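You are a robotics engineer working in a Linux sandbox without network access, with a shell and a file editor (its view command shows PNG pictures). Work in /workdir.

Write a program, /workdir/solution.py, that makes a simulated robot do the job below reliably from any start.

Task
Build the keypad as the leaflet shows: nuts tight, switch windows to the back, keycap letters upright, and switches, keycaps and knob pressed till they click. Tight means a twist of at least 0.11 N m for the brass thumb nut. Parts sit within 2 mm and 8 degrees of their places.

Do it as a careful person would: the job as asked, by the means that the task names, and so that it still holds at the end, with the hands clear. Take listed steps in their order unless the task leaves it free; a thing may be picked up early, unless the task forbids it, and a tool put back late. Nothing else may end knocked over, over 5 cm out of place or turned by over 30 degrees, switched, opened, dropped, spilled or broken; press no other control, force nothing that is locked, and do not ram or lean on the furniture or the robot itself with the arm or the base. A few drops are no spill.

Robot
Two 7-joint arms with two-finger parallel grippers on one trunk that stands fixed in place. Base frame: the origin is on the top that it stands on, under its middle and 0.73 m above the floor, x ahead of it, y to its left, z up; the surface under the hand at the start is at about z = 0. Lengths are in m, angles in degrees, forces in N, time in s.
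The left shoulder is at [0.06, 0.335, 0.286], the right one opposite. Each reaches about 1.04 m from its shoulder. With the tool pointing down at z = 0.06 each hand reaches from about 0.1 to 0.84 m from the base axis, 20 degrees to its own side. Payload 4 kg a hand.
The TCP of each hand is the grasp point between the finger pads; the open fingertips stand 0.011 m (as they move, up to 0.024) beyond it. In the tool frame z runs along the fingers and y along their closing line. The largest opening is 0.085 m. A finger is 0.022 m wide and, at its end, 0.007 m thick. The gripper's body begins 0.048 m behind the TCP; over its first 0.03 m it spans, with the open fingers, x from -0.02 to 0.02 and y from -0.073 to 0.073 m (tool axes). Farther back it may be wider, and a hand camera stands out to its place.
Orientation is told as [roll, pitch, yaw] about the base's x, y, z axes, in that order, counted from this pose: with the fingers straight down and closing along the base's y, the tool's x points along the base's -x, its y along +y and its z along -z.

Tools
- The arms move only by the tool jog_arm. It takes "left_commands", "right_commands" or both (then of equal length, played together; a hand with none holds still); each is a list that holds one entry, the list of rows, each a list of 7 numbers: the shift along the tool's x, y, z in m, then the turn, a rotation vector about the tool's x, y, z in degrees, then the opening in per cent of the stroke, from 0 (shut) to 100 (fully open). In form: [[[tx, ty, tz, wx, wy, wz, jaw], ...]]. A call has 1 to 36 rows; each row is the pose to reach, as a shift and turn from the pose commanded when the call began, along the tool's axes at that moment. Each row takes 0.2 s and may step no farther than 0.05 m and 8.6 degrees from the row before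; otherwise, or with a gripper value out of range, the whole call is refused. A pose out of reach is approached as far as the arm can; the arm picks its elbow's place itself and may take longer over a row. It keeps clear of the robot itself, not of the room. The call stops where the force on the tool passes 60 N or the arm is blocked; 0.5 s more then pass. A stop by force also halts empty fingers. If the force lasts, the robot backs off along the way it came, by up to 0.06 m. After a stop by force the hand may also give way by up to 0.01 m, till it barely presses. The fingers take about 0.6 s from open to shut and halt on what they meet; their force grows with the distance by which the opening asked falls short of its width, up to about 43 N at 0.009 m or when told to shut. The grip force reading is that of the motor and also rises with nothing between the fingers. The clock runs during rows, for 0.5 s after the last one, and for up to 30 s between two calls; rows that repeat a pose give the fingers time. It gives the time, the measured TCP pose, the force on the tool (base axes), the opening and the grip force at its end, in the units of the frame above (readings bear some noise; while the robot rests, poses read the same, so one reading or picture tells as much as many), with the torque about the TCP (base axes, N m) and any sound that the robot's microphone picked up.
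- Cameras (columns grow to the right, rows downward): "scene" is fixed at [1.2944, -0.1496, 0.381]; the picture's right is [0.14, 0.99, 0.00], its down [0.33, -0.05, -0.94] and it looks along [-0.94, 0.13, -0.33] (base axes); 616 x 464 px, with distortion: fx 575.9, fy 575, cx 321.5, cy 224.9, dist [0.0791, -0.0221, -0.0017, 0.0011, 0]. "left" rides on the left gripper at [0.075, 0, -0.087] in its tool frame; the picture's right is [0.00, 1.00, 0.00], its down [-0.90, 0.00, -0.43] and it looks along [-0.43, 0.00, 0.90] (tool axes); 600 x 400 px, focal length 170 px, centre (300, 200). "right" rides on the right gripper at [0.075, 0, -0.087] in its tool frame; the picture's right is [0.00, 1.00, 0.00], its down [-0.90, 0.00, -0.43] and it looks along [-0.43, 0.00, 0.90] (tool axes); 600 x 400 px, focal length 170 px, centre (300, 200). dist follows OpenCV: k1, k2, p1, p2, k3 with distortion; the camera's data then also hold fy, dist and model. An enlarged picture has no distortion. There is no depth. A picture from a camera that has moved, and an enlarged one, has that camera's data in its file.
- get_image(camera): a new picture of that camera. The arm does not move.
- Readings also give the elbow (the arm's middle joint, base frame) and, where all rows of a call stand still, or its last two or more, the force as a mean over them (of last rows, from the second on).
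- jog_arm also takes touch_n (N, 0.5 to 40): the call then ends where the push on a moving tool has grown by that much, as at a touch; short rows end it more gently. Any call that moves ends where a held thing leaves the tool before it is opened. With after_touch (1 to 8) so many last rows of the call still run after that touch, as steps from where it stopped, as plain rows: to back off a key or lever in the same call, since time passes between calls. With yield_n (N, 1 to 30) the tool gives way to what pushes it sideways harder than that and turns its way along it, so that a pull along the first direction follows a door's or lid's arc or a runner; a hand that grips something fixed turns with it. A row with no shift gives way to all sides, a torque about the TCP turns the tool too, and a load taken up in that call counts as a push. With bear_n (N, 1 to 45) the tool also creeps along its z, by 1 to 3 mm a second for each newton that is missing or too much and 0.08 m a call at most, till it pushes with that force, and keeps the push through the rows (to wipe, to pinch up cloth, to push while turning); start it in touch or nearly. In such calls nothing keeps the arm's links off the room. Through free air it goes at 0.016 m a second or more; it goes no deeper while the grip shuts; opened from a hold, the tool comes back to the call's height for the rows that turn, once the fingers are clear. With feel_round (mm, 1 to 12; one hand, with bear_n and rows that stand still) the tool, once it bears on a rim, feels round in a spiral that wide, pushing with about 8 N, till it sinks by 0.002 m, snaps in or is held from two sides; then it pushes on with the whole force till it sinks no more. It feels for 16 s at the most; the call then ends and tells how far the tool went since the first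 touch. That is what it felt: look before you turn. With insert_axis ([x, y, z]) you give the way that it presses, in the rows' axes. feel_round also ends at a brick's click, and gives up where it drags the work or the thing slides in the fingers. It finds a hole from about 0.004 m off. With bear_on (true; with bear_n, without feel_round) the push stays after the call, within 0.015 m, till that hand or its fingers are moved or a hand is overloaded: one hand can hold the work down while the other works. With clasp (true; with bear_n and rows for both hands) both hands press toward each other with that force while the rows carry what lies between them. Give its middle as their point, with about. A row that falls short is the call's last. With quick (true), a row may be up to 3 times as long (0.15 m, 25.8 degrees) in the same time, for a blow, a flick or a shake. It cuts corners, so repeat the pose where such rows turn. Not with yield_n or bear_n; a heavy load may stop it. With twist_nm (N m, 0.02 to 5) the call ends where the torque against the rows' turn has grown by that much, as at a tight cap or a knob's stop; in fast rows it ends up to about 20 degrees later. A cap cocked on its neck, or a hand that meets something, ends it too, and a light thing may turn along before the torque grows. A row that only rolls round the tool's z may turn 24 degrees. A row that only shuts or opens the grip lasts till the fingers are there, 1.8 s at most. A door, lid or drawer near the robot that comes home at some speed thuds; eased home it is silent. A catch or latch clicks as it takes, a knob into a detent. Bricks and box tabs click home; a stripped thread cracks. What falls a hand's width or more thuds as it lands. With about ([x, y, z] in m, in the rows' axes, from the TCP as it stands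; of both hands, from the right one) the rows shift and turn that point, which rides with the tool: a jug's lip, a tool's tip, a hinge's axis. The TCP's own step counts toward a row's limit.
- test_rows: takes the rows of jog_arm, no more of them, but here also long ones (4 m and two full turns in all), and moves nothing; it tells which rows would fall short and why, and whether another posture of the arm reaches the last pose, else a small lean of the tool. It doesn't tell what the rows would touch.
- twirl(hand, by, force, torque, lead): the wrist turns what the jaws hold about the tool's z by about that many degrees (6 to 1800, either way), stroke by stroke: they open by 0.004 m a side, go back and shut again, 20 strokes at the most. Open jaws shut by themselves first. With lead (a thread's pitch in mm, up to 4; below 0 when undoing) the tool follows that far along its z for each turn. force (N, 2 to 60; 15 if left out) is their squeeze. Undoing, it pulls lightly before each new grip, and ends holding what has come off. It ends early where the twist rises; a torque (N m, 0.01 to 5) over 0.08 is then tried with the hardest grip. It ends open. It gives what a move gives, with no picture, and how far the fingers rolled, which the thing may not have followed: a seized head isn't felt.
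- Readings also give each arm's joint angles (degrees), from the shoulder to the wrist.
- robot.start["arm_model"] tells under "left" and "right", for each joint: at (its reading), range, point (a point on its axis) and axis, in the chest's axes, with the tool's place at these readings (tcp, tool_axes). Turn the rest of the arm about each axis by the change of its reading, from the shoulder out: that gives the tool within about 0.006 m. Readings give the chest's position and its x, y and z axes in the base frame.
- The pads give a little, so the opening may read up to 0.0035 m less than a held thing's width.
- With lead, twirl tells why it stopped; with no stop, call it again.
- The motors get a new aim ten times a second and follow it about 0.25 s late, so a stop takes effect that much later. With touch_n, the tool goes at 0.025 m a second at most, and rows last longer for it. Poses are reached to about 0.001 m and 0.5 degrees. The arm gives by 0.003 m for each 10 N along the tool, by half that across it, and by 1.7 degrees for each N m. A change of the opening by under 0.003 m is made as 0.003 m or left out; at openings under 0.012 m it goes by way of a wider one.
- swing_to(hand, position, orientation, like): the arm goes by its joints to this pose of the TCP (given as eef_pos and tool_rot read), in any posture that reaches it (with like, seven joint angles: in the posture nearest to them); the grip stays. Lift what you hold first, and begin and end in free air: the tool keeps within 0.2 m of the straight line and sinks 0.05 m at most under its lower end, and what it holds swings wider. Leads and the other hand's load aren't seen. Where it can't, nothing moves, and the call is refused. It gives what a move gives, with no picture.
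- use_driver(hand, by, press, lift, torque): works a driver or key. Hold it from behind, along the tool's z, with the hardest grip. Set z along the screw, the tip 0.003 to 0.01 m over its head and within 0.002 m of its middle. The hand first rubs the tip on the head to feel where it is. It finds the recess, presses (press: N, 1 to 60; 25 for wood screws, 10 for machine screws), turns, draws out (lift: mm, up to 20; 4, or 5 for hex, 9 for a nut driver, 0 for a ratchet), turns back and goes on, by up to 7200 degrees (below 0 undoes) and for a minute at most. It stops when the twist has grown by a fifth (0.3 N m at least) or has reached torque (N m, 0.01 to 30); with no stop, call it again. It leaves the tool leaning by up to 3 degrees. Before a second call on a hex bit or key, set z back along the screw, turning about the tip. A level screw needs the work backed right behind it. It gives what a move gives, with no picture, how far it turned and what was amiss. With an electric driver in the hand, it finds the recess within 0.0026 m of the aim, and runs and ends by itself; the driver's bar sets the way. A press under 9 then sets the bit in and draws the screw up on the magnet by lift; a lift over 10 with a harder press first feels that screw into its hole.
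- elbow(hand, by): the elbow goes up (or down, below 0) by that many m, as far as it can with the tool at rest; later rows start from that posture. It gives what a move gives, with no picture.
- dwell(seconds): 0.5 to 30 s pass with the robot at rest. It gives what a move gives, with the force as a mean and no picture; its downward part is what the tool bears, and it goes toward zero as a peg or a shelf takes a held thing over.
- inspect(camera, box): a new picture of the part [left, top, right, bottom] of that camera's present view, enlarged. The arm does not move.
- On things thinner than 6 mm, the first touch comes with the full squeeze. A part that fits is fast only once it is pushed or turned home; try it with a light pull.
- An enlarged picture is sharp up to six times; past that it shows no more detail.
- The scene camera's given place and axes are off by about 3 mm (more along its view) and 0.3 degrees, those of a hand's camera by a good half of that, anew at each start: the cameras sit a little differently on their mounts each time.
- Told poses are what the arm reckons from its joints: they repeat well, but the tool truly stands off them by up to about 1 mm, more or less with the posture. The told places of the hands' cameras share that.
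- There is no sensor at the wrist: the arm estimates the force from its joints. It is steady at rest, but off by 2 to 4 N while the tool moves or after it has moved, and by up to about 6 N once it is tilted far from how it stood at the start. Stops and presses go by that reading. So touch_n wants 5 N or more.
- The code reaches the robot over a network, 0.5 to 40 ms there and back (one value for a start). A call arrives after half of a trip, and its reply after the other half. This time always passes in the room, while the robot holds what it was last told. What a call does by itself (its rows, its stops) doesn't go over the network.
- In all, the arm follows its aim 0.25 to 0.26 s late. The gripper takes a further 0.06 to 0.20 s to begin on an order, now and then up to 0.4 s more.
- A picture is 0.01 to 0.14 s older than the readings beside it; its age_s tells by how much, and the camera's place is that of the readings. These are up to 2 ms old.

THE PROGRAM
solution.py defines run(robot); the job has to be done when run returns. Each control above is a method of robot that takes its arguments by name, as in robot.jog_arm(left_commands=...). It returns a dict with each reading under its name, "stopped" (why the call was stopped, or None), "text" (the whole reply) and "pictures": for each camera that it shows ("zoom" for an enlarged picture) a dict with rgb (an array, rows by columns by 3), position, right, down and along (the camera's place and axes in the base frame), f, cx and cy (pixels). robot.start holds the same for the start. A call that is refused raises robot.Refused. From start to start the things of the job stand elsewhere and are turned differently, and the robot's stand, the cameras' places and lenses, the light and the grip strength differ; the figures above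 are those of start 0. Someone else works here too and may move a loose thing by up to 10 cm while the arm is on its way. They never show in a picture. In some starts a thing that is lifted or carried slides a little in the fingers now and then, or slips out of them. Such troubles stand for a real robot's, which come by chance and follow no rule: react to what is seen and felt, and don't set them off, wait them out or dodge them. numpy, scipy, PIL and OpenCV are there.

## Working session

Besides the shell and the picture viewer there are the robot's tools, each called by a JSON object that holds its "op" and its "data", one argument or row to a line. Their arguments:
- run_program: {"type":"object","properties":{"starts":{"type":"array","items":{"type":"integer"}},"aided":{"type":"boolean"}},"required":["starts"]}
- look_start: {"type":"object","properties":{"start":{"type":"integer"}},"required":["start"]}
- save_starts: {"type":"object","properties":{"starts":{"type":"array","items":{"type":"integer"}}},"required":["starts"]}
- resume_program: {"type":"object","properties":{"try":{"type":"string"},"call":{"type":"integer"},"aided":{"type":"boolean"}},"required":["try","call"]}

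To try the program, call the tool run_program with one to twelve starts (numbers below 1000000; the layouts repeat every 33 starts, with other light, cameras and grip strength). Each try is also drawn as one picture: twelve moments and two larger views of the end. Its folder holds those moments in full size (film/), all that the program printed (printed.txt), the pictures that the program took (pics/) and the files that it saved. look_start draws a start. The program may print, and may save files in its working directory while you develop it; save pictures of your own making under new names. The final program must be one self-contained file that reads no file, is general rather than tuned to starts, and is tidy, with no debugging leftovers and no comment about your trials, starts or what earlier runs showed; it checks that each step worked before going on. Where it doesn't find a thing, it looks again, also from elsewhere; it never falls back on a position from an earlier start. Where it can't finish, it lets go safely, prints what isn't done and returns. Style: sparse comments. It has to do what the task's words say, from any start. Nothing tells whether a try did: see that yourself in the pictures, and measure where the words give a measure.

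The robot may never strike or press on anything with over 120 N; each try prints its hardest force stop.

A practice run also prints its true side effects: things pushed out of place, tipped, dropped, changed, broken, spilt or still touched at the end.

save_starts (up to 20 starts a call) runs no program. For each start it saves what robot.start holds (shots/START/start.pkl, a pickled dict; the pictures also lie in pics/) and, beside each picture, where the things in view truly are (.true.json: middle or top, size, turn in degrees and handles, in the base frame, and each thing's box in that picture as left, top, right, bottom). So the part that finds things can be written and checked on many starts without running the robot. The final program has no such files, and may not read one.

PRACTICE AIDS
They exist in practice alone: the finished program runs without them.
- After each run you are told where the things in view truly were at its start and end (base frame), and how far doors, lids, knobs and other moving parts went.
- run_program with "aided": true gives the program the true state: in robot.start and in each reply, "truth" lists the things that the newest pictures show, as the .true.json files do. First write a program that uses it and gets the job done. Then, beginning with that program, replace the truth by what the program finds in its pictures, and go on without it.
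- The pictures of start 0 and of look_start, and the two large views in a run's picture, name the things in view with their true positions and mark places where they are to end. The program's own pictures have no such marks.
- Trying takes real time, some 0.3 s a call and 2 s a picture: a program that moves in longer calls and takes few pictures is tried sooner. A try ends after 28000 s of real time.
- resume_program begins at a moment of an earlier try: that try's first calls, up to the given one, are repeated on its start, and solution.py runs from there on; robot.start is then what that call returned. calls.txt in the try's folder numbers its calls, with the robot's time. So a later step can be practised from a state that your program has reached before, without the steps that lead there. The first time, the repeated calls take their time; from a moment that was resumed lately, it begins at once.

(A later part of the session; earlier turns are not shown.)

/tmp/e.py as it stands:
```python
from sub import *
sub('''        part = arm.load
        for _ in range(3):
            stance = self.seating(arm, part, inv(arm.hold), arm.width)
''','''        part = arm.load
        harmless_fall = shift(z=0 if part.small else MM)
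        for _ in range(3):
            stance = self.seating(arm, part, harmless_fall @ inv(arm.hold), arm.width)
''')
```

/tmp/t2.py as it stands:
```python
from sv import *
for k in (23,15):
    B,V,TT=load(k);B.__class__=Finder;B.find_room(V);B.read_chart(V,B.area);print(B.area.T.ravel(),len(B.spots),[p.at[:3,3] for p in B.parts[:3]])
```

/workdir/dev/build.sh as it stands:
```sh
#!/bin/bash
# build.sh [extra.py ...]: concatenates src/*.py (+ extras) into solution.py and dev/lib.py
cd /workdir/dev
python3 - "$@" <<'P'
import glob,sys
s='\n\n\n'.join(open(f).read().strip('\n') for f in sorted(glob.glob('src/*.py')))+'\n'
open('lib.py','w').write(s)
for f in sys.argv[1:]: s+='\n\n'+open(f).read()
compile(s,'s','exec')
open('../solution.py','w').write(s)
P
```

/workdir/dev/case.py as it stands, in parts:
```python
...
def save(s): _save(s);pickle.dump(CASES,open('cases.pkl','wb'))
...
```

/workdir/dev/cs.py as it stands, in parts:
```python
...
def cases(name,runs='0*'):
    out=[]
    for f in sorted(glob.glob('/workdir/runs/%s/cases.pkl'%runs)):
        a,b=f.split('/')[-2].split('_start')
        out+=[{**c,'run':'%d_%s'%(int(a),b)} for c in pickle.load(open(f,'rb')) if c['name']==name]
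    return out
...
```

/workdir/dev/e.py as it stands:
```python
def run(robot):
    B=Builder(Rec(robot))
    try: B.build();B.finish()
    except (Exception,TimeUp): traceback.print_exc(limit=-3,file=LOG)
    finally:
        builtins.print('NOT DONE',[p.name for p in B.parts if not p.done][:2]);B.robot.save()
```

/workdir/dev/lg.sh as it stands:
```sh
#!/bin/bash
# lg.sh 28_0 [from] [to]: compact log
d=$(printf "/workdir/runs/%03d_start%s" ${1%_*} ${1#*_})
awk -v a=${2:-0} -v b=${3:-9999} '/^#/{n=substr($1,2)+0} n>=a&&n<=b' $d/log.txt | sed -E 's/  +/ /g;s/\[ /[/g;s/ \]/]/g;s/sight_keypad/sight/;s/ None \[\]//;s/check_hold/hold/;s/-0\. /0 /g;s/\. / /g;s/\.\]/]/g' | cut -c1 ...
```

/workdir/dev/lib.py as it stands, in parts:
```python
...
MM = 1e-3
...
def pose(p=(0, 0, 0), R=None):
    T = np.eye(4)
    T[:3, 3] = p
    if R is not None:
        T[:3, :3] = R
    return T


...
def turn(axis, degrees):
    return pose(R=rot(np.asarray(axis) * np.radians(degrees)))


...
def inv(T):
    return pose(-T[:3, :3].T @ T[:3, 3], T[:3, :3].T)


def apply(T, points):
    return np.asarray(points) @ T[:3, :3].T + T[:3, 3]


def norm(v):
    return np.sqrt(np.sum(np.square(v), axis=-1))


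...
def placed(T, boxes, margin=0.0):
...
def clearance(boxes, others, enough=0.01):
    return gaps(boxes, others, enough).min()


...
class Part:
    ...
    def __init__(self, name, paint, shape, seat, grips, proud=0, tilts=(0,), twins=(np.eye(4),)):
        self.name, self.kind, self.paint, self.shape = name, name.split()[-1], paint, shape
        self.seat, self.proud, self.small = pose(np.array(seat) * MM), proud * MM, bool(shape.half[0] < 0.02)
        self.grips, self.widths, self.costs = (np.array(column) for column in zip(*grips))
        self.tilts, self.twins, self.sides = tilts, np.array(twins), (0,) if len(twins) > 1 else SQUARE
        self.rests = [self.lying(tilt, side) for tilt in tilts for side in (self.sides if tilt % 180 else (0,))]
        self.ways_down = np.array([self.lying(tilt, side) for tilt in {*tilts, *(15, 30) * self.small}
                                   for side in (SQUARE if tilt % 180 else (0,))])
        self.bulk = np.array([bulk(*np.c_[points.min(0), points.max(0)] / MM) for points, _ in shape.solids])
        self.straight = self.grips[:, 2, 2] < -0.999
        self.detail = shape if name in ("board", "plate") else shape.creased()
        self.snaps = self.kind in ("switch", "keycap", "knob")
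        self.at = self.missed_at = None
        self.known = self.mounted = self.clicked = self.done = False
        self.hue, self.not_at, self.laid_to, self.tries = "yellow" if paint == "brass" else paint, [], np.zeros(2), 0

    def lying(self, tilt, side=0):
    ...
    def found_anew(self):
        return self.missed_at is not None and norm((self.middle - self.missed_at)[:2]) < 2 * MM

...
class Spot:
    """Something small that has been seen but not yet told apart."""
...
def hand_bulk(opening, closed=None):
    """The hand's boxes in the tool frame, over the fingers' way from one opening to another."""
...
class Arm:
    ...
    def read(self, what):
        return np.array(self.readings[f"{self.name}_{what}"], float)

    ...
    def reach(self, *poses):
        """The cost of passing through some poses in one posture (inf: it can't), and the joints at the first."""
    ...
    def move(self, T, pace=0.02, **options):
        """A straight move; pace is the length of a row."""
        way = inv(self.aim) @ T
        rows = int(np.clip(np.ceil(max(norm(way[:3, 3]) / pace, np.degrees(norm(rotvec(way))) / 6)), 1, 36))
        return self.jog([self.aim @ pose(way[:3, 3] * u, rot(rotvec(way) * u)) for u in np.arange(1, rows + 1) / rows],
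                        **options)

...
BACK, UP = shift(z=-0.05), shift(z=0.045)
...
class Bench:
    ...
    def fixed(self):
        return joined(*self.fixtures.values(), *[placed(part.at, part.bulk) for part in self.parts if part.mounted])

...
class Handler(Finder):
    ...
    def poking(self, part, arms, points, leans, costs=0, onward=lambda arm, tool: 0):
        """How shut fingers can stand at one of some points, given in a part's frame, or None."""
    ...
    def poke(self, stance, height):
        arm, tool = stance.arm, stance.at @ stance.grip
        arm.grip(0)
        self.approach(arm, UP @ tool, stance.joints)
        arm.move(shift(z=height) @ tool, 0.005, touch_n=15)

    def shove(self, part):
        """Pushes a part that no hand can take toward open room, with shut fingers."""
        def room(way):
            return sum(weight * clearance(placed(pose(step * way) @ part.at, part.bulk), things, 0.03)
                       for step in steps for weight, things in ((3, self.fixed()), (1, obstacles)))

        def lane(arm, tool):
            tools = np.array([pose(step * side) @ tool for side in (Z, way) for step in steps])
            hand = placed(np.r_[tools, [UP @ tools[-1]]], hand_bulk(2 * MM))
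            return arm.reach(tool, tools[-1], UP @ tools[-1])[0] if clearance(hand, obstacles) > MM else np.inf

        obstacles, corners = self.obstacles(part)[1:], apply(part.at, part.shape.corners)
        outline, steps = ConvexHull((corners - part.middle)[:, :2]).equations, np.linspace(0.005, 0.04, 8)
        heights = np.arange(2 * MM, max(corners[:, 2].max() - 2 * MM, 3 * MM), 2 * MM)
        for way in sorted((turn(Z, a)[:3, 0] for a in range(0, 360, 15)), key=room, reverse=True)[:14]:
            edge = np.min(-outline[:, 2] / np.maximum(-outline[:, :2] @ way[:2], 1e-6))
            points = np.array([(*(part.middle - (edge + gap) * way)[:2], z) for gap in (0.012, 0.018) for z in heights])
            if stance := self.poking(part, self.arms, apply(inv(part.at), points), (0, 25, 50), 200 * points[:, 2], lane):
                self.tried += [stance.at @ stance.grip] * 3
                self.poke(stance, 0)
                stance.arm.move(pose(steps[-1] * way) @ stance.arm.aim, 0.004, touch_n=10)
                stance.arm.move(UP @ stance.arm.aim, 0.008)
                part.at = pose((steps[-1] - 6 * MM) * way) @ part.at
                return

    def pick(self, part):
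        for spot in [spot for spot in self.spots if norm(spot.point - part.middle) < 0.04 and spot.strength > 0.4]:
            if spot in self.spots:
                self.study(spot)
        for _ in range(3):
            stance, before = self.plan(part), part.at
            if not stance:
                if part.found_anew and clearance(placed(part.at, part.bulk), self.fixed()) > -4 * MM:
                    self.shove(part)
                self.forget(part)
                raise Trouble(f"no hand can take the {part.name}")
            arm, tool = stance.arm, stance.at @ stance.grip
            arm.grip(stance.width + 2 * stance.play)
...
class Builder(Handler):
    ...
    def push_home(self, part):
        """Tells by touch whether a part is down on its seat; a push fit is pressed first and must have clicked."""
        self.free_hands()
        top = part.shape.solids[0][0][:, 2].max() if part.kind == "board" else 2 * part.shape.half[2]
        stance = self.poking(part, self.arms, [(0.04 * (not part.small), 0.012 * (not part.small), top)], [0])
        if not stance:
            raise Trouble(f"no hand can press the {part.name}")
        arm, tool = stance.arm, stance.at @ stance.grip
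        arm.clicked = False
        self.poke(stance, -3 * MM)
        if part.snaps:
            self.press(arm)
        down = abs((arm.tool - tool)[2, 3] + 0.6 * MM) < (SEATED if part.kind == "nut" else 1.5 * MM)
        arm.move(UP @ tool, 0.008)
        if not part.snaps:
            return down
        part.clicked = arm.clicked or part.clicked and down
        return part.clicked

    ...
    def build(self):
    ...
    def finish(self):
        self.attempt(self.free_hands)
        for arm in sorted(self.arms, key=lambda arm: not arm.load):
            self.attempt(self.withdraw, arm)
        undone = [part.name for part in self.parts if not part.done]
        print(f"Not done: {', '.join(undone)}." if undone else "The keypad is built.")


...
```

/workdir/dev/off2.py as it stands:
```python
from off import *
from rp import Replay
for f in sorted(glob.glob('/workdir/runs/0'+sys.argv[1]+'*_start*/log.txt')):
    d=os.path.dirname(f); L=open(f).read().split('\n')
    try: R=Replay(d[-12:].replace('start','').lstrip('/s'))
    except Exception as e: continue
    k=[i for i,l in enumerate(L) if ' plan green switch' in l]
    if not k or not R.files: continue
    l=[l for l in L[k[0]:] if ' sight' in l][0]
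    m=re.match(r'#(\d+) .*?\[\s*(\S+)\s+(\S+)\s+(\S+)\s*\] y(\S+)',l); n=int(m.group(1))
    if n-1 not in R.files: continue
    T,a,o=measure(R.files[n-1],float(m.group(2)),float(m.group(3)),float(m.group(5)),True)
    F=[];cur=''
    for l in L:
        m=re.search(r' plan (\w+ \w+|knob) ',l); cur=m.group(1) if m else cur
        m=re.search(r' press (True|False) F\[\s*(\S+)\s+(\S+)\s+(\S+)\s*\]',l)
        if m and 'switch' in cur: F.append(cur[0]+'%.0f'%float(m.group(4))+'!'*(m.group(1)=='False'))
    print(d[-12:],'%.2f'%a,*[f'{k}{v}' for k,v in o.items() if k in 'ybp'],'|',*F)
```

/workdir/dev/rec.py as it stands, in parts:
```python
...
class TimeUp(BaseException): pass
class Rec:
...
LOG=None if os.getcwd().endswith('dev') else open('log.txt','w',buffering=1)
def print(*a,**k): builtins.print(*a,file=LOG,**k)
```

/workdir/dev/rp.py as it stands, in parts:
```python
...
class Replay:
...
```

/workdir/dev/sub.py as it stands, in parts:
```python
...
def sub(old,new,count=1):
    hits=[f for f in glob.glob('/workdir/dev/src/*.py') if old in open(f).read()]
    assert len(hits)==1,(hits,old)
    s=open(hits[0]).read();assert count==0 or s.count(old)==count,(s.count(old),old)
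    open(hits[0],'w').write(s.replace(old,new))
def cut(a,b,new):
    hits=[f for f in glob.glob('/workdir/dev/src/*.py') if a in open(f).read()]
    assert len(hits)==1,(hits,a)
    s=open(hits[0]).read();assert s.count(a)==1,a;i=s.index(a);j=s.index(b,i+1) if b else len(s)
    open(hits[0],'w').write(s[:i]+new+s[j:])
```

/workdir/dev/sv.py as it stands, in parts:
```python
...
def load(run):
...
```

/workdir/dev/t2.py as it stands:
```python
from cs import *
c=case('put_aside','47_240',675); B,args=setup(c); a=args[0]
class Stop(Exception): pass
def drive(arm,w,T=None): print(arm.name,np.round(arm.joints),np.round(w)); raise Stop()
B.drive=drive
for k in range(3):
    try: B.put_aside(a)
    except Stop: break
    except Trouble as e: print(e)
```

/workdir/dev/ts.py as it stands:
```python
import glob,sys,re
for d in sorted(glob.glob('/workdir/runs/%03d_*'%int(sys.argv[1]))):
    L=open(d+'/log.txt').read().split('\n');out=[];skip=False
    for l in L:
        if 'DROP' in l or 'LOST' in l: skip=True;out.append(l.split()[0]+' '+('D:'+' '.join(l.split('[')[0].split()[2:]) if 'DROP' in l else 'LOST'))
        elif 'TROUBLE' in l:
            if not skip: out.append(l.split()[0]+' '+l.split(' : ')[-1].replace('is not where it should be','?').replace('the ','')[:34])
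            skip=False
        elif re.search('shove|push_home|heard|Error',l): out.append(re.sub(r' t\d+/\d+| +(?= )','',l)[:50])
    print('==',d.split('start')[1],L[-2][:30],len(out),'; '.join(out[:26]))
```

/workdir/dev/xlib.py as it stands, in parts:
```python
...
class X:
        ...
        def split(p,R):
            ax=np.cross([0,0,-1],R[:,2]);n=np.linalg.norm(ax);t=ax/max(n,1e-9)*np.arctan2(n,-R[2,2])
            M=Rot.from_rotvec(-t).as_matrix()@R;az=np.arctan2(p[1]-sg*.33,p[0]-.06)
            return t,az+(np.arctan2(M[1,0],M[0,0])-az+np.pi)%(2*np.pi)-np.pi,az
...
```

```bash
cd /workdir/dev; sed -i "s/'47_240',675/'47_240',672/" t2.py; python3 t2.py; python3 ts.py 49; python3 off2.py 49; grep -c "press False" ../runs/049*/log.txt | tr '\n' ' '; grep -c "torque asked" ../runs/049*/log.txt | cut -d: -f2| tr '\n' ' '
```

```text
right [ 56.  33.  -2. 118.   7.  49.   7.] [[ 48.  22.  -1. 119.  29.  23.   3.]
 [ 31.  30.  -0. 121.  72. -29.  -6.]
 [ 22.  49.   0. 122.  94. -54. -10.]]
== 248 The keypad is built. 1 #560 LOST
== 249 The keypad is built. 1 #664 jog err [-0.1 -0.2 -1.4] F [-0.17 2.01 -4.8 ]
== 250 The keypad is built. 29 #155 LOST; #166 no hand can take plate; #177 shove plate [507.7 99.5 7.2] y-179 t16 ; #177 no hand can take plate; #191 no hand can take plate; #202 shove plate [506.8 98.3 7.4] y-179 t16 ; #202 no hand can take plate; #215 no hand can take plate; #225 shove plate [539.1 78. 0. ] y-179 t0 ; #225 no hand can take plate; #231 no hand can take plate; #242 shove plate [539.7 76.7 0. ] y-179 t0 ; #242 no hand can take plate; #248 no hand can take plate; #259 shove plate [539.6 76.4 0. ] y-179 t0 ; #259 no hand can take plate; #264 no hand can take plate; #274 shove plate [474.9 78.3 0. ] y-179 t0 ; #274 no hand can take plate; #280 no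 hand can take plate; #286 no hand can take plate; #292 no hand can take plate; #298 no hand can take plate; #304 no hand can take plate; #314 shove plate [465.6 78.3 0. ] y-179 t0 ; #314 no hand can take plate
== 251 The keypad is built. 2 #384 push_home left nut True ; #445 right arm can't make way
== 252 The keypad is built. 1 #692 knob ?
== 253 The keypad is built. 2 #696 red keycap does not go in; #697 LOST
== 254 The keypad is built. 0 
== 255 The keypad is built. 2 #192 LOST; #587 LOST
== 256 The keypad is built. 2 #696 LOST; #806 no hand can take knob
== 273 The keypad is built. 7 #151 LOST; #159 no hand can take plate; #171 shove plate [402. 142.9 12.8] y-94 t8 ; #171 no hand can take plate; #178 no hand can take plate; #190 shove plate [395.1 104. 10.2] y-94 t7 ; #190 no hand can take plate
049_start248 0.65 y[-0.2 -0.6] b[-0.3 -0.7] p[-0.3 -1. ] | g22 y26 b30 r21 p24
049_start249 0.91 y[-0.1 -0.3] b[-0.1 -0.3] | g18 y25 b23 r26 p25
049_start250 0.89 y[-0.2 -0.2] b[ 0.  -0.2] p[-0.1  0. ] | g16 y20 b21 r32 p24
049_start251 0.76 y[0.1 0.1] b[0.  0.2] p[0.  0.2] | g24 y26 b33 r26 p29
049_start252 0.77 y[-0.2 -0.1] b[-0.2 -0.1] p[-0.1 -0.1] | g15 y29 b30 r23 p33
049_start253 0.83 y[-0.4  0.1] b[-0.4  0.1] p[-0.6  0.2] | g25 y21 b26 r15 p21
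049_start254 0.63 p[-0.5  0.1] | g31 y13 b18 r31 p29
049_start255 0.83 y[-0.2 -0.4] b[-0.2 -0.5] p[-0.4 -0.6] | g18 y24 b20 r20 p29
049_start256 0.83 y[ 0.1 -0.5] b[ 0.1 -0.6] p[ 0.2 -0.6] | g20 y25 b20 r17 p22
049_start273 0.84 y[-0.1  0.2] b[0.  0.2] p[-0.1  0.3] | g22 y22 b27 r29 p16
../runs/049_start248/log.txt:0 ../runs/049_start249/log.txt:0 ../runs/049_start250/log.txt:0 ../runs/049_start251/log.txt:0 ../runs/049_start252/log.txt:0 ../runs/049_start253/log.txt:0 ../runs/049_start254/log.txt:0 ../runs/049_start255/log.txt:0 ../runs/049_start256/log.txt:0 ../runs/049_start273/log.txt:0 2 2 2 2 2 2 2 2 2 2 
```

```bash
cd /workdir/dev; W=110 bash lg.sh 49_250 150 360 | grep -v "TROUBLE\|plan plate *$" | cut -d' ' -f1,3- | head -70; python3 - <<'P'
import cv2,numpy as np,glob
from rp import Replay
R=Replay('49_250')
def fitw(a,h=330): return cv2.resize(a,(int(a.shape[1]*h/a.shape[0]),h))
a=np.hstack([fitw(cv2.imread(R.files[i-1])) for i in (165,166,230)]); b=np.hstack([fitw(cv2.imread(R.files[i-1])) for i in (231,279,280)])
cv2.imwrite('/tmp/pv.png',np.vstack([a,b]))
P
```

```text
#155 in jog_arm w41.6 z84 True
#163 locate plate [507.2 64.1 7.5] y-179 t15 
#166 identify nothing yellow [0.51 0.09 0.01] 
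#172 locate plate [507.7 65.5 7.2] y-179 t16 
#175 poke r c5.0 lean25 pitch9 tip[0.3 39.1 2.5] 
#177 shove plate [507.7 99.5 7.2] y-179 t16 
#183 locate plate None 
#191 locate plate [506.8 64.2 7.5] y-179 t17 
#196 locate plate [506.8 64.3 7.4] y-179 t16 
#200 poke r c5.2 lean25 pitch9 tip[0.3 39.1 2] 
#202 shove plate [506.8 98.3 7.4] y-179 t16 
#207 locate plate None 
#215 locate plate [506.1 68.9 0] y-179 t0 
#220 locate plate [506.3 69.2 0] y-179 t0 
#223 poke r c4.7 lean50 pitch50 tip[105.5 26.6 15] 
#225 shove plate [539.1 78 0] y-179 t0 
#231 locate plate [506.9 67.7 0] y-179 t0 
#236 locate plate [506.9 67.9 0] y-179 t0 
#240 poke r c5.1 lean50 pitch50 tip[105.5 26.7 15] 
#242 shove plate [539.7 76.7 0] y-179 t0 
#248 locate plate [506.8 67.9 0] y-179 t0 
#253 locate plate [506.8 67.6 0] y-179 t0 
#257 poke r c7.7 lean50 pitch50 tip[105.4 26.7 15] 
#259 shove plate [539.6 76.4 0] y-179 t0 
#264 locate plate [507.8 69.2 0] y-179 t0 
#269 locate plate [507.8 69.5 0] y-179 t0 
#272 poke l c6.8 lean50 pitch50 tip[-99.5 28.6 13.3] 
#274 shove plate [474.9 78.3 0] y-179 t0 
#280 locate plate [495.8 69.1 0] y-179 t0 
#286 locate plate [498.6 71.9 0] y-179 t0 
#292 locate plate [498 69.2 0] y-179 t0 
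#298 locate plate [498 71.9 0] y-179 t0 
#304 locate plate [498.4 69.5 0] y-179 t0 
#309 locate plate [498.5 69.5 0] y-179 t0 
#312 poke l c7.9 lean50 pitch50 tip[-99.5 28.5 13.3] 
#314 shove plate [465.6 78.3 0] y-179 t0 
#319 locate plate None 
#327 locate plate [488.3 71.9 0] y-179 t0 
#327 plan plate r c7.5 lean0 pitch0 tip[82 0 0.7] 
#334 review plate [488.3 73.6 0.1] y-179 t0 ag1.00 
#337 in jog_arm w41.6 z52 True
#346 locate plate [486.6 71.9 0] y-179 t0 
#346 plan plate r c7.9 lean0 pitch0 tip[82 0 0.7] 
#353 review plate [487 73.3 0.1] y-179 t0 ag0.99 
#360 hold w52.0 ag0.95 d[-0.1 -0.4 0.6] r[0.1 0.3 -0.3] Traceback (most recent call last):
  File "<stdin>", line 5, in <module>
KeyError: 164
```

View /tmp/pv.png

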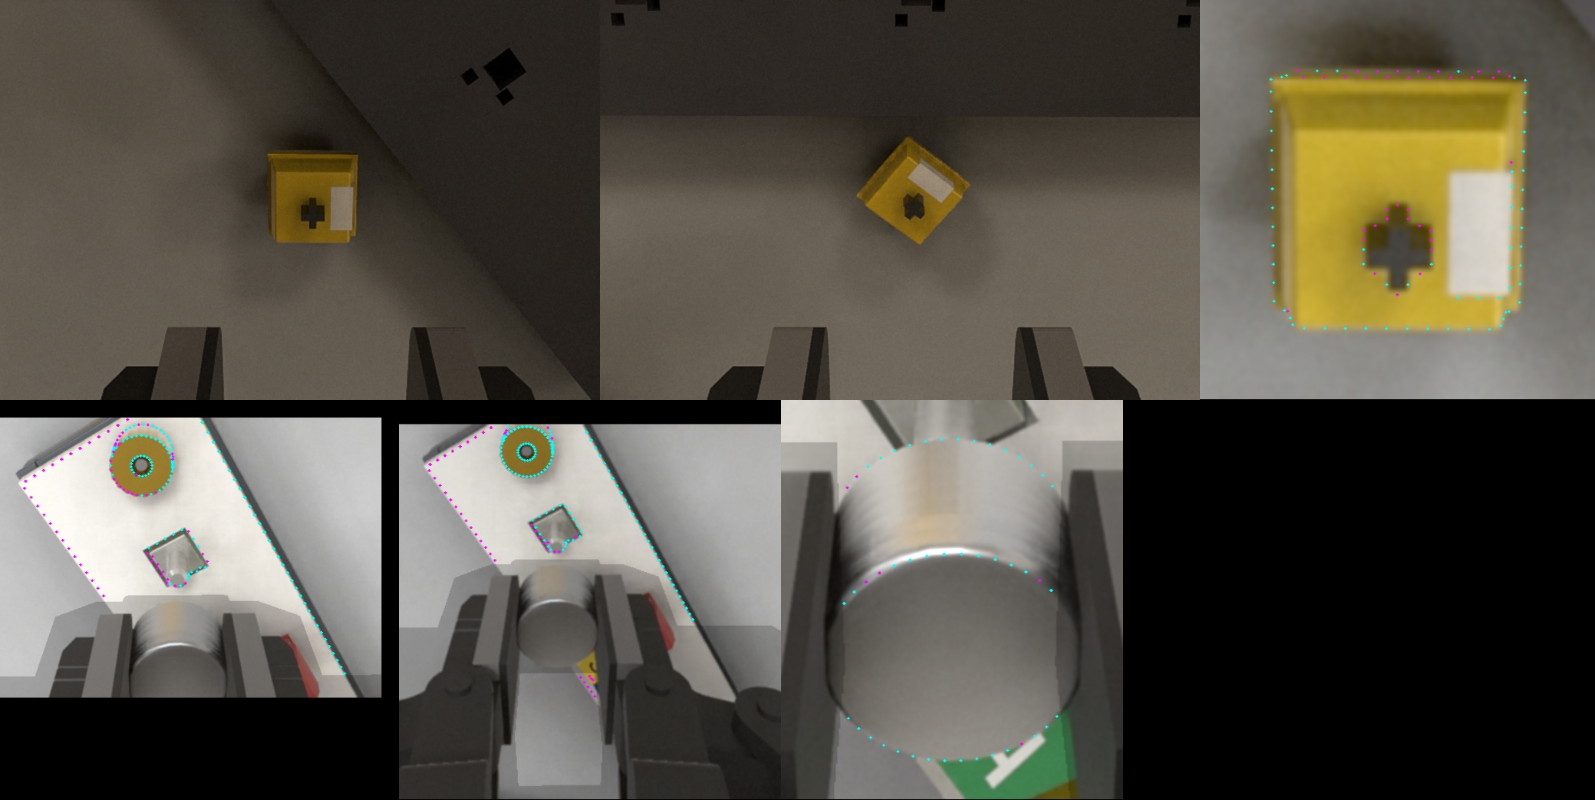

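```bash
cd /workdir/dev; python3 - <<'P'
import cv2,numpy as np,glob
from rp import Replay
R=Replay('49_250')
def fitw(a,h=300): return cv2.resize(a,(int(a.shape[1]*h/a.shape[0]),h))
def p(i): return fitw(cv2.imread(R.files[max(k for k in R.files if k<i)]))
a=np.hstack([p(i) for i in (158,162,230)]); b=np.hstack([p(i) for i in (279,297,322)])
cv2.imwrite('/tmp/pv.png',np.vstack([a,b]))
P
for r in "175 176" "200 201" "223 224" "240 241" "271 273" "311 313"; do python3 rp.py 49_250 $r | cut -c1-170; done
```

```text
175 jog_a r 183.6 [0.0, -19.0, 40.8, 0.0, 0.0] touch_n=15 -> [507.7  38.   42.2] F [0.4, -0.3, -0.3] T -0.17 w0.0
176 jog_a r 186.1 [0.4, -36.2, -16.9, 0.0, 0.0] touch_n=10 -> [507.1  78.1  42.6] F [1.5, -1.3, 0.5] T -0.22 w0.0
200 jog_a r 221.2 [19.0, 0.0, 40.8, 0.0, 0.0] touch_n=15 -> [507.   37.7  41.8] F [1.4, -1.4, 1.3] T -0.24 w0.0
201 jog_a r 223.9 [36.3, 0.4, -16.9, 0.0, 0.0] touch_n=10 -> [506.5  76.9  41.6] F [1.2, -1.3, 0.1] T -0.33 w0.0
223 jog_a r 256.1 [0.0, 34.5, 28.9, 0.0, 0.0] touch_n=15 -> [387.8  54.   30.6] F [0.2, 1.0, 0.1] T -0.01 w0.0
224 jog_a r 258.9 [-34.3, -13.2, 15.7, 0.0, 0.0] touch_n=10 -> [426.4  64.2  30.6] F [0.4, 2.3, 0.0] T -0.09 w0.0
240 jog_a r 298.1 [-0.0, -34.5, 28.9, 0.0, 0.0] touch_n=15 -> [388.3  52.5  30.2] F [-0.1, 0.1, 0.5] T 0.01 w0.0
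241 jog_a r 300.6 [34.4, 13.2, 15.7, 0.0, 0.0] touch_n=10 -> [427.2  62.8  30.4] F [-0.1, -0.9, -0.1] T 0.03 w0.0
271 swing l 357.8 [ -8.  58. -20.  85. -48.  46. -56.] -> [607.4  61.4  74.1] F [-0.5, -0.2, 0.9] T 0.09 w0.0
272 jog_a l 360.3 [34.5, 0.0, 28.9, 0.0, 0.0] touch_n=15 -> [607.   60.8  29. ] F [-2.8, 0.3, 1.0] T 0.47 w0.0
273 jog_a l 362.8 [7.1, -38.4, -8.5, 0.0, 0.0] touch_n=10 -> [568.6  71.5  29.1] F [-0.7, -0.7, 1.4] T 0.21 w0.0
311 swing l 427.1 [ -9.  58. -21.  87. -49.  45. -55.] -> [598.2  61.4  73.9] F [-0.8, -0.4, 0.7] T 0.15 w0.0
312 jog_a l 429.6 [34.5, 0.0, 28.9, 0.0, 0.0] touch_n=15 -> [598.2  61.2  28.8] F [-0.4, 0.1, 0.8] T 0.17 w0.0
313 jog_a l 432.1 [7.1, -38.5, -8.4, 0.0, 0.0] touch_n=10 -> [560.   72.2  29. ] F [0.0, 0.4, 0.1] T 0.16 w0.0
```

View /tmp/pv.png

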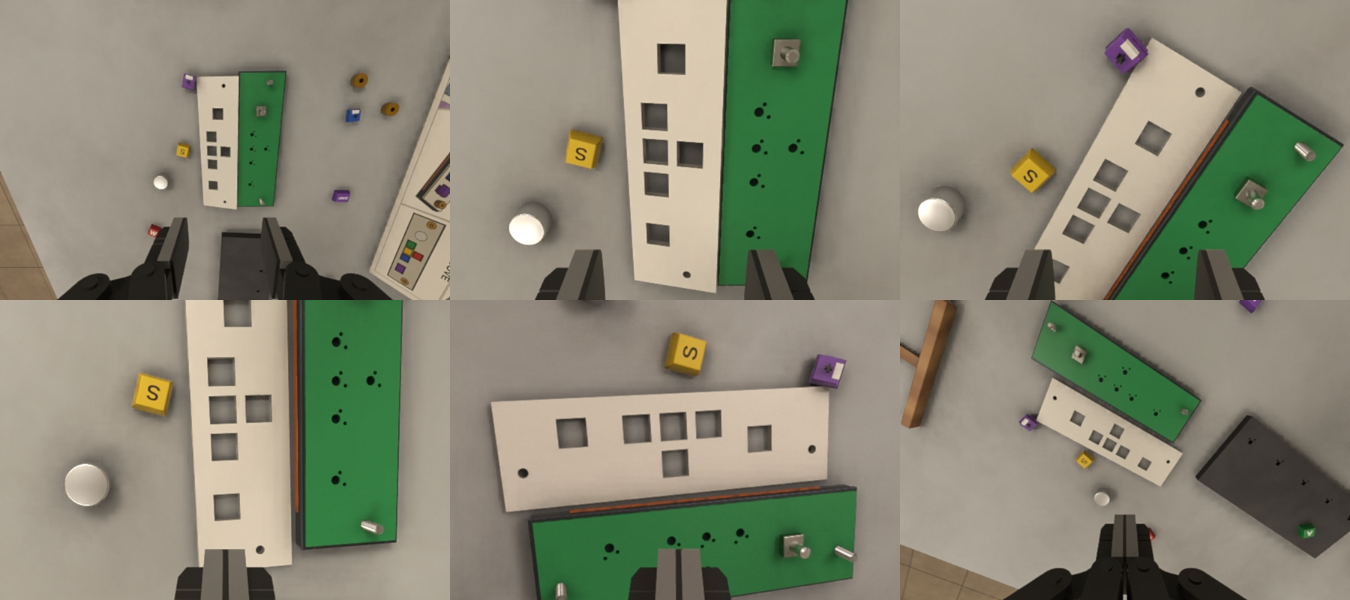

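```bash
cd /workdir/dev; python3 - <<'P'
from sub import *
cut('''        """Pushes a part that no hand can take''','''        def room(way):''','''        """Pushes a part that no hand can take toward open room, with shut fingers; a large one is mostly drawn by its top."""
''')
cut('''            tools = np.array([pose(step * side) @ tool for side in (Z, way)''','''    def pick(self, part):''','''            tools = np.array([pose(step * side) @ tool for side in (Z, way) for step in steps])
            hand = placed(np.r_[tools, [UP @ tools[-1]]], hand_bulk(2 * MM))
            return arm.reach(tool, tools[-1], UP @ tools[-1])[0] if clearance(hand, obstacles) > MM else np.inf

        obstacles, corners = self.obstacles(part)[1:], apply(part.at, part.shape.corners)
        outline, steps = ConvexHull((corners - part.middle)[:, :2]).equations, np.linspace(0.005, 0.04, 8)
        heights = np.arange(2 * MM, max(corners[:, 2].max() - 2 * MM, 3 * MM), 2 * MM)
        part.shoves += 1
        by_top = not part.small and part.shoves % 3 > 0
        for way in sorted((turn(Z, a)[:3, 0] for a in range(0, 360, 15)), key=room, reverse=True)[:14]:
            edge = np.min(-outline[:, 2] / np.maximum(-outline[:, :2] @ way[:2], 1e-6))
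            points = np.array([(*(part.middle - (edge + gap) * way)[:2], z) for gap in (0.012, 0.018) for z in heights])
            on_top = by_top and self.poking(part, self.arms, [(0, 0, part.top + 6 * MM)], (0, 25), 0, lane)
            if stance := on_top or self.poking(part, self.arms, apply(inv(part.at), points), (0, 25, 45), 200 * points[:, 2], lane):
                self.tried += [stance.at @ stance.grip] * 3
                self.poke(stance, -8 * MM if on_top else 0)
                stance.arm.move(pose(steps[-1] * way) @ stance.arm.aim, 0.003, **({"bear_n": 7} if on_top else {"touch_n": 10}))
                stance.arm.move(UP @ stance.arm.aim, 0.008)
                part.at = pose((steps[-1] - 6 * MM) * way) @ part.at
                return

''')
sub('''        self.hue, self.not_at, self.laid_to, self.tries = "yellow" if paint == "brass" else paint, [], np.zeros(2), 0
''','''        self.hue, self.not_at, self.laid_to = "yellow" if paint == "brass" else paint, [], np.zeros(2)
        self.tries = self.shoves = 0
''')
sub('''        self.snaps = self.kind in''','''        self.top = 2 * shape.half[2] if self.small else shape.solids[0][0][:, 2].max()
        self.snaps = self.kind in''')
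sub('''        top = part.shape.solids[0][0][:, 2].max() if part.kind == "board" else 2 * part.shape.half[2]
''','')
sub('0.012 * (not part.small), top)], [0])','0.012 * (not part.small), part.top)], [0])')
sub('''norm((self.middle - self.missed_at)[:2]) < 2 * MM''','''norm((self.middle - self.missed_at)[:2]) < (2 if self.small else 4) * MM''')
P
cat re.sh; cat resume.txt; sed -n 170,173p ../runs/049_start250/calls.txt; python3 rp.py 49_250 169 173 | cut -c1-100; echo "49_250 172" > resume.txt; bash build.sh rec.py dbg.py case.py e.py; cat > stop.py <<'P'
_adv=Builder.advance
def adv(s,p):
    if s.parts[2].done: raise TimeUp()
    return _adv(s,p)
Builder.advance=adv
P
bash build.sh rec.py dbg.py case.py stop.py e.py
```

```text
#!/bin/bash
# re.sh 24_31 : replays solution.py offline on a recorded run; overlays go to /tmp/o/
cd /workdir/dev; mkdir -p /tmp/o; python3 - "$@" <<'Q'
import sys,os
from rp import *
g={};exec(compile(open('/workdir/solution.py').read(),'/workdir/solution.py','exec'),g);g['OUT']='/tmp/o/'+sys.argv[1]+'_';g['Rec'].save=lambda s:0
try: g['run'](Replay(sys.argv[1]))
except End as e: print('END',e)
Q
24_31 144
170 173.6 s inspect
171 173.6 s inspect
172 173.7 s inspect
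173 178.0 s jog_arm
169 jog_a r 173.6 [0.0, 0.0, 0.0, 0.0, 19.8] -> [507.4  64.3 150.5] F [0.0, 0.4, 0.6] T -0.02 w19.6
170 193_zoom.png r | 171 194_zoom.png r | 172 195_zoom.png r | 173 jog_a r 178.0 [0.0, 0.0, 0.0, 0.0
```

```bash
cd /workdir/dev; timeout 550 bash re.sh 49_250 2>&1 | tail -8 | cut -c1-150
```

```text
#198 t214/35 poke l c1.4 lean25 pitch41 tip[-0.   1.1 14.9] !! the left arm did not get through 
#198 t214/35 shove plate [506.8  64.3   7.4] y-179 t16 !! the left arm did not get through 
#198 TROUBLE plate : the left arm did not get through
#198 t214/35 plan plate   
#199 t214/36 poke r c5.2 lean25 pitch9 tip[ 0.3 39.1  2. ]  
#199 t214/36 shove plate [506.8  64.3   7.4] y-179 t16  
NOT DONE ['plate', 'right nut']
END diverged at 199: jog_arm vs swing_to
```

{"op": "resume_program", "data": {
  "try": "049_start250",
  "call": 172
}}

```text
start 250: the program ran to its end; ended at 292 s after 73 calls; force stops 0; side effects: none; picture: runs/050_start250/film.png
truly, at the start (base frame, m): keypad base middle [0.51, 0.013, 0.016], turned -179.0 degrees; keypad circuit board middle [0.892, 0.182, 0.01], turned 33.0 degrees; switch plate middle [0.728, 0.064, 0.019], turned 175.0 degrees; brass thumb nut middle [0.558, -0.153, 0.006], turned 111.0 degrees; brass thumb nut middle [0.591, -0.105, 0.006], turned 99.0 degrees; red key switch middle [0.256, -0.13, 0.009], turned -47.0 degrees; green key switch middle [0.209, -0.077, 0.009], turned -52.0 degrees; blue key switch middle [0.551, -0.106, 0.009], turned -84.0 degrees; purple key switch middle [0.589, 0.101, 0.009], turned -105.0 degrees; yellow keycap middle [0.506, 0.093, 0.005], turned 55.0 degrees; red keycap middle [0.37, 0.173, 0.005], turned -118.0 degrees; green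 keycap middle [0.187, 0.045, 0.019], turned 43.0 degrees; blue keycap middle [0.18, -0.197, 0.005], turned 142.0 degrees; purple keycap middle [0.434, -0.119, 0.005], turned 89.0 degrees; volume knob middle [0.46, 0.149, 0.008], turned 112.0 degrees; keypad leaflet middle [0.492, -0.301, 0.133], turned 179.0 degrees
truly, at the end (base frame, m): keypad base middle [0.511, 0.013, 0.016], turned -179.0 degrees; keypad circuit board middle [0.511, 0.013, 0.024], turned -179.0 degrees; switch plate middle [0.511, 0.013, 0.018], turned -179.0 degrees; brass thumb nut middle [0.558, -0.153, 0.006], turned 111.0 degrees; brass thumb nut middle [0.591, -0.105, 0.006], turned 99.0 degrees; red key switch middle [0.256, -0.13, 0.009], turned -47.0 degrees; blue key switch middle [0.551, -0.106, 0.009], turned -84.0 degrees; purple key switch middle [0.582, 0.128, 0.008], turned -97.0 degrees; yellow keycap middle [0.503, 0.127, 0.005], turned 90.0 degrees; red keycap middle [0.37, 0.173, 0.005], turned -118.0 degrees; green keycap middle [0.187, 0.045, 0.019], turned 43.0 degrees; blue keycap middle [0.18, -0.197, 0.005], turned 142.0 degrees; purple keycap middle [0.434, -0.119, 0.005], turned 89.0 degrees; volume knob middle [0.46, 0.149, 0.008], turned 112.0 degrees; board rest middle [0.745, 0.105, 0.008], turned 175.0 degrees; black parts block middle [0.245, 0.021, 0.007], turned 177.0 degrees
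NOT DONE ['right nut', 'left nut']
```

```bash
cd /workdir/dev; W=110 bash lg.sh 50_250 170 260 | grep -v "TROUBLE\|plan plate *$" | cut -d' ' -f1,3- | head -30; python3 rp.py 50_250 174 180 | cut -c1-190
```

```text
#172 locate plate [507.7 65.5 7.2] y-179 t16 
#175 poke r c5.0 lean25 pitch9 tip[0.3 39.1 2.5] 
#177 shove plate [507.7 99.5 7.2] y-179 t16 
#183 locate plate None 
#191 locate plate [507.2 64 7.8] y-179 t17 
#196 locate plate [506.9 64.4 7.8] y-179 t16 
#199 poke l c1.4 lean25 pitch41 tip[0 1.1 14.9] 
#201 shove plate [506.9 98.4 7.8] y-179 t16 
#207 locate plate [508.3 92.5 0] y-180 t0 
#210 identify yellow keycap [503 127.3 0] y90 t0 
#210 plan plate l c3.5 lean0 pitch0 tip[-30 0 0.7] 
#217 review plate [507.4 91 0] y-180 t0 ag1.00 
#224 hold w52.0 ag0.98 d[0 0.5 0.4] r[-0.1 0 -0.3] 
#233 sight [510.9 12.5 0] y-180 t0 ag0.86 d[-0.2 -0.8 0] r[0 0 0.1] 
#238 hold w52.0 ag1.00 d[-0.2 -0.1 -0.8] r[0 0 0] 
#239 err [0.3 0.2 -2.5] F [-0.7 0.8 -3.6]
#245 sight [511.2 12.5 0] y-180 t0 ag0.83 d[0.2 0 0] r[0 0 -0] 
#245 height plate 0.18 ag0.99 d[0.2 -0.2 0] r[-0.1 -0.1 -0.1] 
Traceback recent call last):
 "solution.py", line 2061, in build
 part)

 "solution.py", line 2196, in attempt
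 step(*a)

 "solution.py", line 2237, in adv
 s.parts[2].done: raise TimeUp()

<run_path>.TimeUp
pictures 113 files 114
174 swing r 208.2 [ 48.  63.  -1.  47.  18.  89. -51.] -> [507.9  38.1  87.4] F [2.5, 0.5, -0.5] T -0.27 w0.0
175 jog_a r 210.5 [0.0, -19.0, 40.8, 0.0, 0.0] touch_n=15 -> [507.6  37.9  42.3] F [0.2, 1.6, 0.8] T -0.17 w0.0
176 jog_a r 213.8 [0.4, -36.2, -16.9, 0.0, 0.0] touch_n=10 -> [507.4  78.1  42.8] F [0.8, -1.4, -1.8] T -0.23 w0.0
177 jog_a r 216.3 [0.0, 19.0, -40.8, 0.0, 0.0] -> [507.5  78.3  86.3] F [0.3, -1.1, 0.6] T -0.05 w0.0
178 swing r 219.1 [ 12.  28.   0.  46.  -0. 102. -51.] -> [ 573.1 -219.6  440.8] F [0.2, -0.5, -0.1] T -0.16 w0.0
179 swing l 221.2 [ 27.  35.  -0.  88.   0.  57. -87.] -> [507.8 100.  149.5] F [0.1, -0.2, -1.1] T 0.09 w41.6
180 jog_a l 222.0 [0.0, 0.0, 0.0, 0.0, 42.0] -> [507.7 100.2 149.5] F [0.2, -0.7, -1.1] T 0.1 w41.6
```

```bash
cd /workdir/dev; python3 - <<'P'
from sub import *
cut('''    def shove(self, part):''','''    def pick(self, part):''','''    def shove(self, part):
        """Moves a part that no hand can take toward open room, with shut fingers behind it or on its top."""
        def room(way):
            return sum(weight * clearance(placed(pose(step * way) @ part.at, part.bulk), things, 0.03)
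                       for step in steps for weight, things in ((3, self.fixed()), (1, obstacles)))

        def lane(arm, tool):
            tools = np.array([pose(step * side) @ tool for side in (Z, way) for step in steps])
            hand = placed(np.r_[tools, [UP @ tools[-1]]], hand_bulk(2 * MM))
            return arm.reach(tool, tools[-1], UP @ tools[-1])[0] if clearance(hand, obstacles) > MM else np.inf

        def behind():
            outline = ConvexHull((corners - part.middle)[:, :2]).equations
            edge = np.min(-outline[:, 2] / np.maximum(-outline[:, :2] @ way[:2], 1e-6))
            heights = np.arange(2 * MM, max(corners[:, 2].max() - 2 * MM, 3 * MM), 2 * MM)
            points = np.array([(*(part.middle - (edge + gap) * way)[:2], z) for gap in (0.012, 0.018) for z in heights])
            return self.poking(part, self.arms, apply(inv(part.at), points), (0, 25, 45), 200 * points[:, 2], lane)

        def on_top():
            return self.poking(part, self.arms, [(0, 0, part.top + 6 * MM)], (0, 25), 0, lane)

        obstacles, corners, steps = self.obstacles(part)[1:], apply(part.at, part.shape.corners), np.linspace(0.005, 0.04, 8)
        ways = sorted((turn(Z, a)[:3, 0] for a in range(0, 360, 15)), key=room, reverse=True)[:14]
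        means = [(behind, 0, {"touch_n": 10})]
        part.shoves += 1
        if not part.small and part.shoves % 3:
            means.insert(0, (on_top, -8 * MM, {"bear_n": 7}))
        for (placing, height, feel), way in itertools.product(means, ways):
            if stance := placing():
                self.tried += [stance.at @ stance.grip] * 3
                self.poke(stance, height)
                stance.arm.move(pose(steps[-1] * way) @ stance.arm.aim, 0.003, **feel)
                stance.arm.move(UP @ stance.arm.aim, 0.008)
                part.at = pose((steps[-1] - 6 * MM) * way) @ part.at
                return

''')
P
python3 rp.py 50_250 198 202 | cut -c1-260; W=110 bash lg.sh 49_273 150 200 | grep -v "TROUBLE\|plan plate *$" | cut -d' ' -f1,3- | head;  W=110 bash lg.sh 47_245 160 220 | grep -v "TROUBLE\|plan plate *$" | cut -d' ' -f1,3- | head -12; bash build.sh rec.py dbg.py case.py stop.py e.py
```

```text
pictures 113 files 114
198 swing l 242.3 [ 42.  53.   0.  69.  18.  76. -50.] -> [507.2  57.   88.9] F [0.0, -0.7, 0.5] T 0.06 w0.0
199 jog_a l 245.0 [0.0, 22.4, 48.0, 0.0, 0.0] touch_n=15 -> [507.4  57.3  36.6] F [0.2, -0.2, 2.5] T 0.06 w0.0
200 jog_a l 248.3 [0.4, -36.3, 16.9, 0.0, 0.0] bear_n=7 -> [507.6 100.9  28.6] F [-0.1, -2.6, 2.5] T 0.04 w0.0
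201 jog_a l 250.0 [0.1, -18.8, -40.9, 0.0, 0.0] -> [507.2 101.9  70.7] F [-0.1, -0.2, 0.3] T 0.0 w0.0
202 swing l 252.8 [  1.  28.   1.  45.  -0. 102. -49.] -> [584.9 328.8 440.8] F [0.3, 0.3, -0.8] T 0.01 w0.0
#151 in swing_to w42.5 z133 True
#159 locate plate [411.3 175.7 13.3] y-94 t8 
#164 locate plate [410.8 175.8 12.8] y-94 t8 
#169 poke r c3.1 lean25 pitch27 tip[-97.6 19.5 -16.3] 
#171 shove plate [402 142.9 12.8] y-94 t8 
#178 locate plate [403.7 136.8 10.1] y-94 t7 
#183 locate plate [403.9 136.8 10.2] y-94 t7 
#188 poke r c4.2 lean0 pitch7 tip[-105.4 20.5 -3.7] 
#190 shove plate [395.1 104 10.2] y-94 t7 
#195 locate plate [398 109.8 8.7] y-93 t6 
#161 hold w52.0 ag0.99 d[0.5 -0.2 -0.3] r[-0.1 0 -0.1] 
#163 in jog_arm w41.6 z82 True
#171 locate plate [463.6 -44.8 0] y-177 t0 
#177 locate plate [463 -44.9 0] y-177 t0 
#181 poke r c5.5 lean50 pitch50 tip[-62.5 -31.4 13.3] 
#183 shove plate [433.6 -61.9 0] y-177 t0 
#189 locate plate None 
#198 locate plate [454.2 -48.6 0.1] y-178 t0 
#203 locate plate [454.5 -48.9 0] y-178 t0 
#206 poke r c6.6 lean50 pitch50 tip[-60.1 -31.6 13.3] 
#208 shove plate [425 -65.9 0] y-178 t0 
#214 locate plate [442.3 -53.3 0] y-179 t0 
```

```bash
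cd /workdir/dev; (timeout 500 bash re.sh 47_245 2>&1 | grep -v "identify\|plan\|review" | tail -12 | cut -c1-130); (timeout 500 bash re.sh 49_273 2>&1 | grep "poke\|TROUBLE\|END" | cut -c1-130 | head -6); sed -n 177p ../runs/047_start245/calls.txt; sed -n 164p ../runs/049_start273/calls.txt; echo "47_245 177" > resume.txt
```

```text
#58 t34/8 survey 13 spots  cpu7
#64 t50/9 locate base [456.7  16.9   0.1] y-176 t0  
#64 t50/10 awkwardness 0.0 [456.7  16.9   0.1] y-176 t0  
#70 t59/12 locate board [142.  -96.7  -0. ] y-86 t0  
#83 t79/12 check_hold w12.0 ag0.95 d[-0.6  0.1  0.4] r[-0.1  0.1 -0.1]  
#84 LOST in swing_to w0.0 z77 True
#84 TROUBLE board : the board is not where it should be
#92 t88/14 locate board [ 233.3 -107.9   -0. ] y-116 t0  
NOT DONE ['board', 'plate']
END diverged at 100: jog_arm vs swing_to
#151 TROUBLE plate : the plate is not where it should be
#160 t164/33 poke r c0.4 lean0 pitch8 tip[-0.1 -0.  11.7]  
END diverged at 160: jog_arm vs swing_to
177 188.3 s inspect
164 172.6 s inspect
```

```bash
cd /workdir/dev; cat > e2.py <<'P'
def run(robot):
    a,n=open('/workdir/dev/resume.txt').read().split();x,y=a.split('_');d='/workdir/runs/%03d_start%s'%(int(x),y)
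    c=[c for c in pickle.load(open(d+'/cases.pkl','rb')) if c['name']=='plan' and c['n']<=int(n)][-1]
    R=Rec.__new__(Rec);R.r=robot;R.start=pickle.load(open(d+'/rec.pkl','rb'))[0];R.Refused=robot.Refused;R.log=[];R.n=0;R.prefix=None
    B=Builder(R);B.arms[0].readings.update(robot.start);B.fixtures,B.area=dict(c['fixtures']),c['area'];B.spots=[Spot(**s) for s in c['spots']]
    for p,v in zip(B.parts,c['parts']): vars(p).update(v)
    for m,v in zip(B.arms,c['arms']): vars(m).update(v)
    try: B.build();B.finish()
    except TimeUp: pass
    except Exception: traceback.print_exc(limit=-3,file=LOG)
    finally:
        builtins.print('NOT DONE',[p.name for p in B.parts if not p.done][:2]);B.robot.save()
P
echo "47_245 177" > resume.txt; bash build.sh rec.py dbg.py case.py stop.py e2.py
```

```text
(no output)
```

{"op": "resume_program", "data": {
  "try": "047_start245",
  "call": 177
}}

```text
start 245: the program ran to its end; ended at 278 s after 72 calls; force stops 0; side effects: none; picture: runs/051_start245/film.png
truly, at the start (base frame, m): keypad base middle [0.456, 0.017, 0.016], turned -176.0 degrees; keypad circuit board middle [0.142, -0.097, 0.01], turned -86.0 degrees; switch plate middle [0.265, 0.146, 0.019], turned -12.0 degrees; brass thumb nut middle [0.245, -0.208, 0.006], turned 73.0 degrees; brass thumb nut middle [0.406, -0.075, 0.006], turned 50.0 degrees; yellow key switch middle [0.519, -0.099, 0.009], turned 83.0 degrees; red key switch middle [0.636, -0.111, 0.009], turned -81.0 degrees; green key switch middle [0.572, -0.013, 0.009], turned -144.0 degrees; blue key switch middle [0.898, -0.049, 0.009], turned 60.0 degrees; purple key switch middle [0.442, -0.136, 0.009], turned 44.0 degrees; yellow keycap middle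 [0.563, -0.082, 0.005], turned -117.0 degrees; red keycap middle [0.793, 0.026, 0.019], turned -114.0 degrees; green keycap middle [0.599, 0.12, 0.005], turned 104.0 degrees; blue keycap middle [0.829, 0.184, 0.005], turned 85.0 degrees; purple keycap middle [0.58, 0.173, 0.005], turned -88.0 degrees; volume knob middle [0.468, -0.093, 0.008], turned 137.0 degrees
truly, at the end (base frame, m): keypad base middle [0.456, 0.017, 0.016], turned -176.0 degrees; keypad circuit board middle [0.456, 0.017, 0.024], turned -176.0 degrees; switch plate middle [0.456, 0.017, 0.018], turned -176.0 degrees; brass thumb nut middle [0.245, -0.208, 0.006], turned 73.0 degrees; brass thumb nut middle [0.404, -0.115, 0.006], turned 37.0 degrees; yellow key switch middle [0.523, -0.113, 0.008], turned 86.0 degrees; red key switch middle [0.636, -0.111, 0.009], turned -81.0 degrees; green key switch middle [0.572, -0.013, 0.009], turned -144.0 degrees; blue key switch middle [0.898, -0.049, 0.009], turned 60.0 degrees; purple key switch middle [0.442, -0.136, 0.009], turned 44.0 degrees; yellow keycap middle [0.563, -0.082, 0.005], turned -117.0 degrees; red keycap middle [0.793, 0.026, 0.019], turned -114.0 degrees; green keycap middle [0.599, 0.12, 0.005], turned 104.0 degrees; blue keycap middle [0.829, 0.184, 0.005], turned 85.0 degrees; purple keycap middle [0.58, 0.173, 0.005], turned -88.0 degrees; volume knob middle [0.466, -0.119, 0.008], turned 139.0 degrees
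NOT DONE ['right nut', 'left nut']
```

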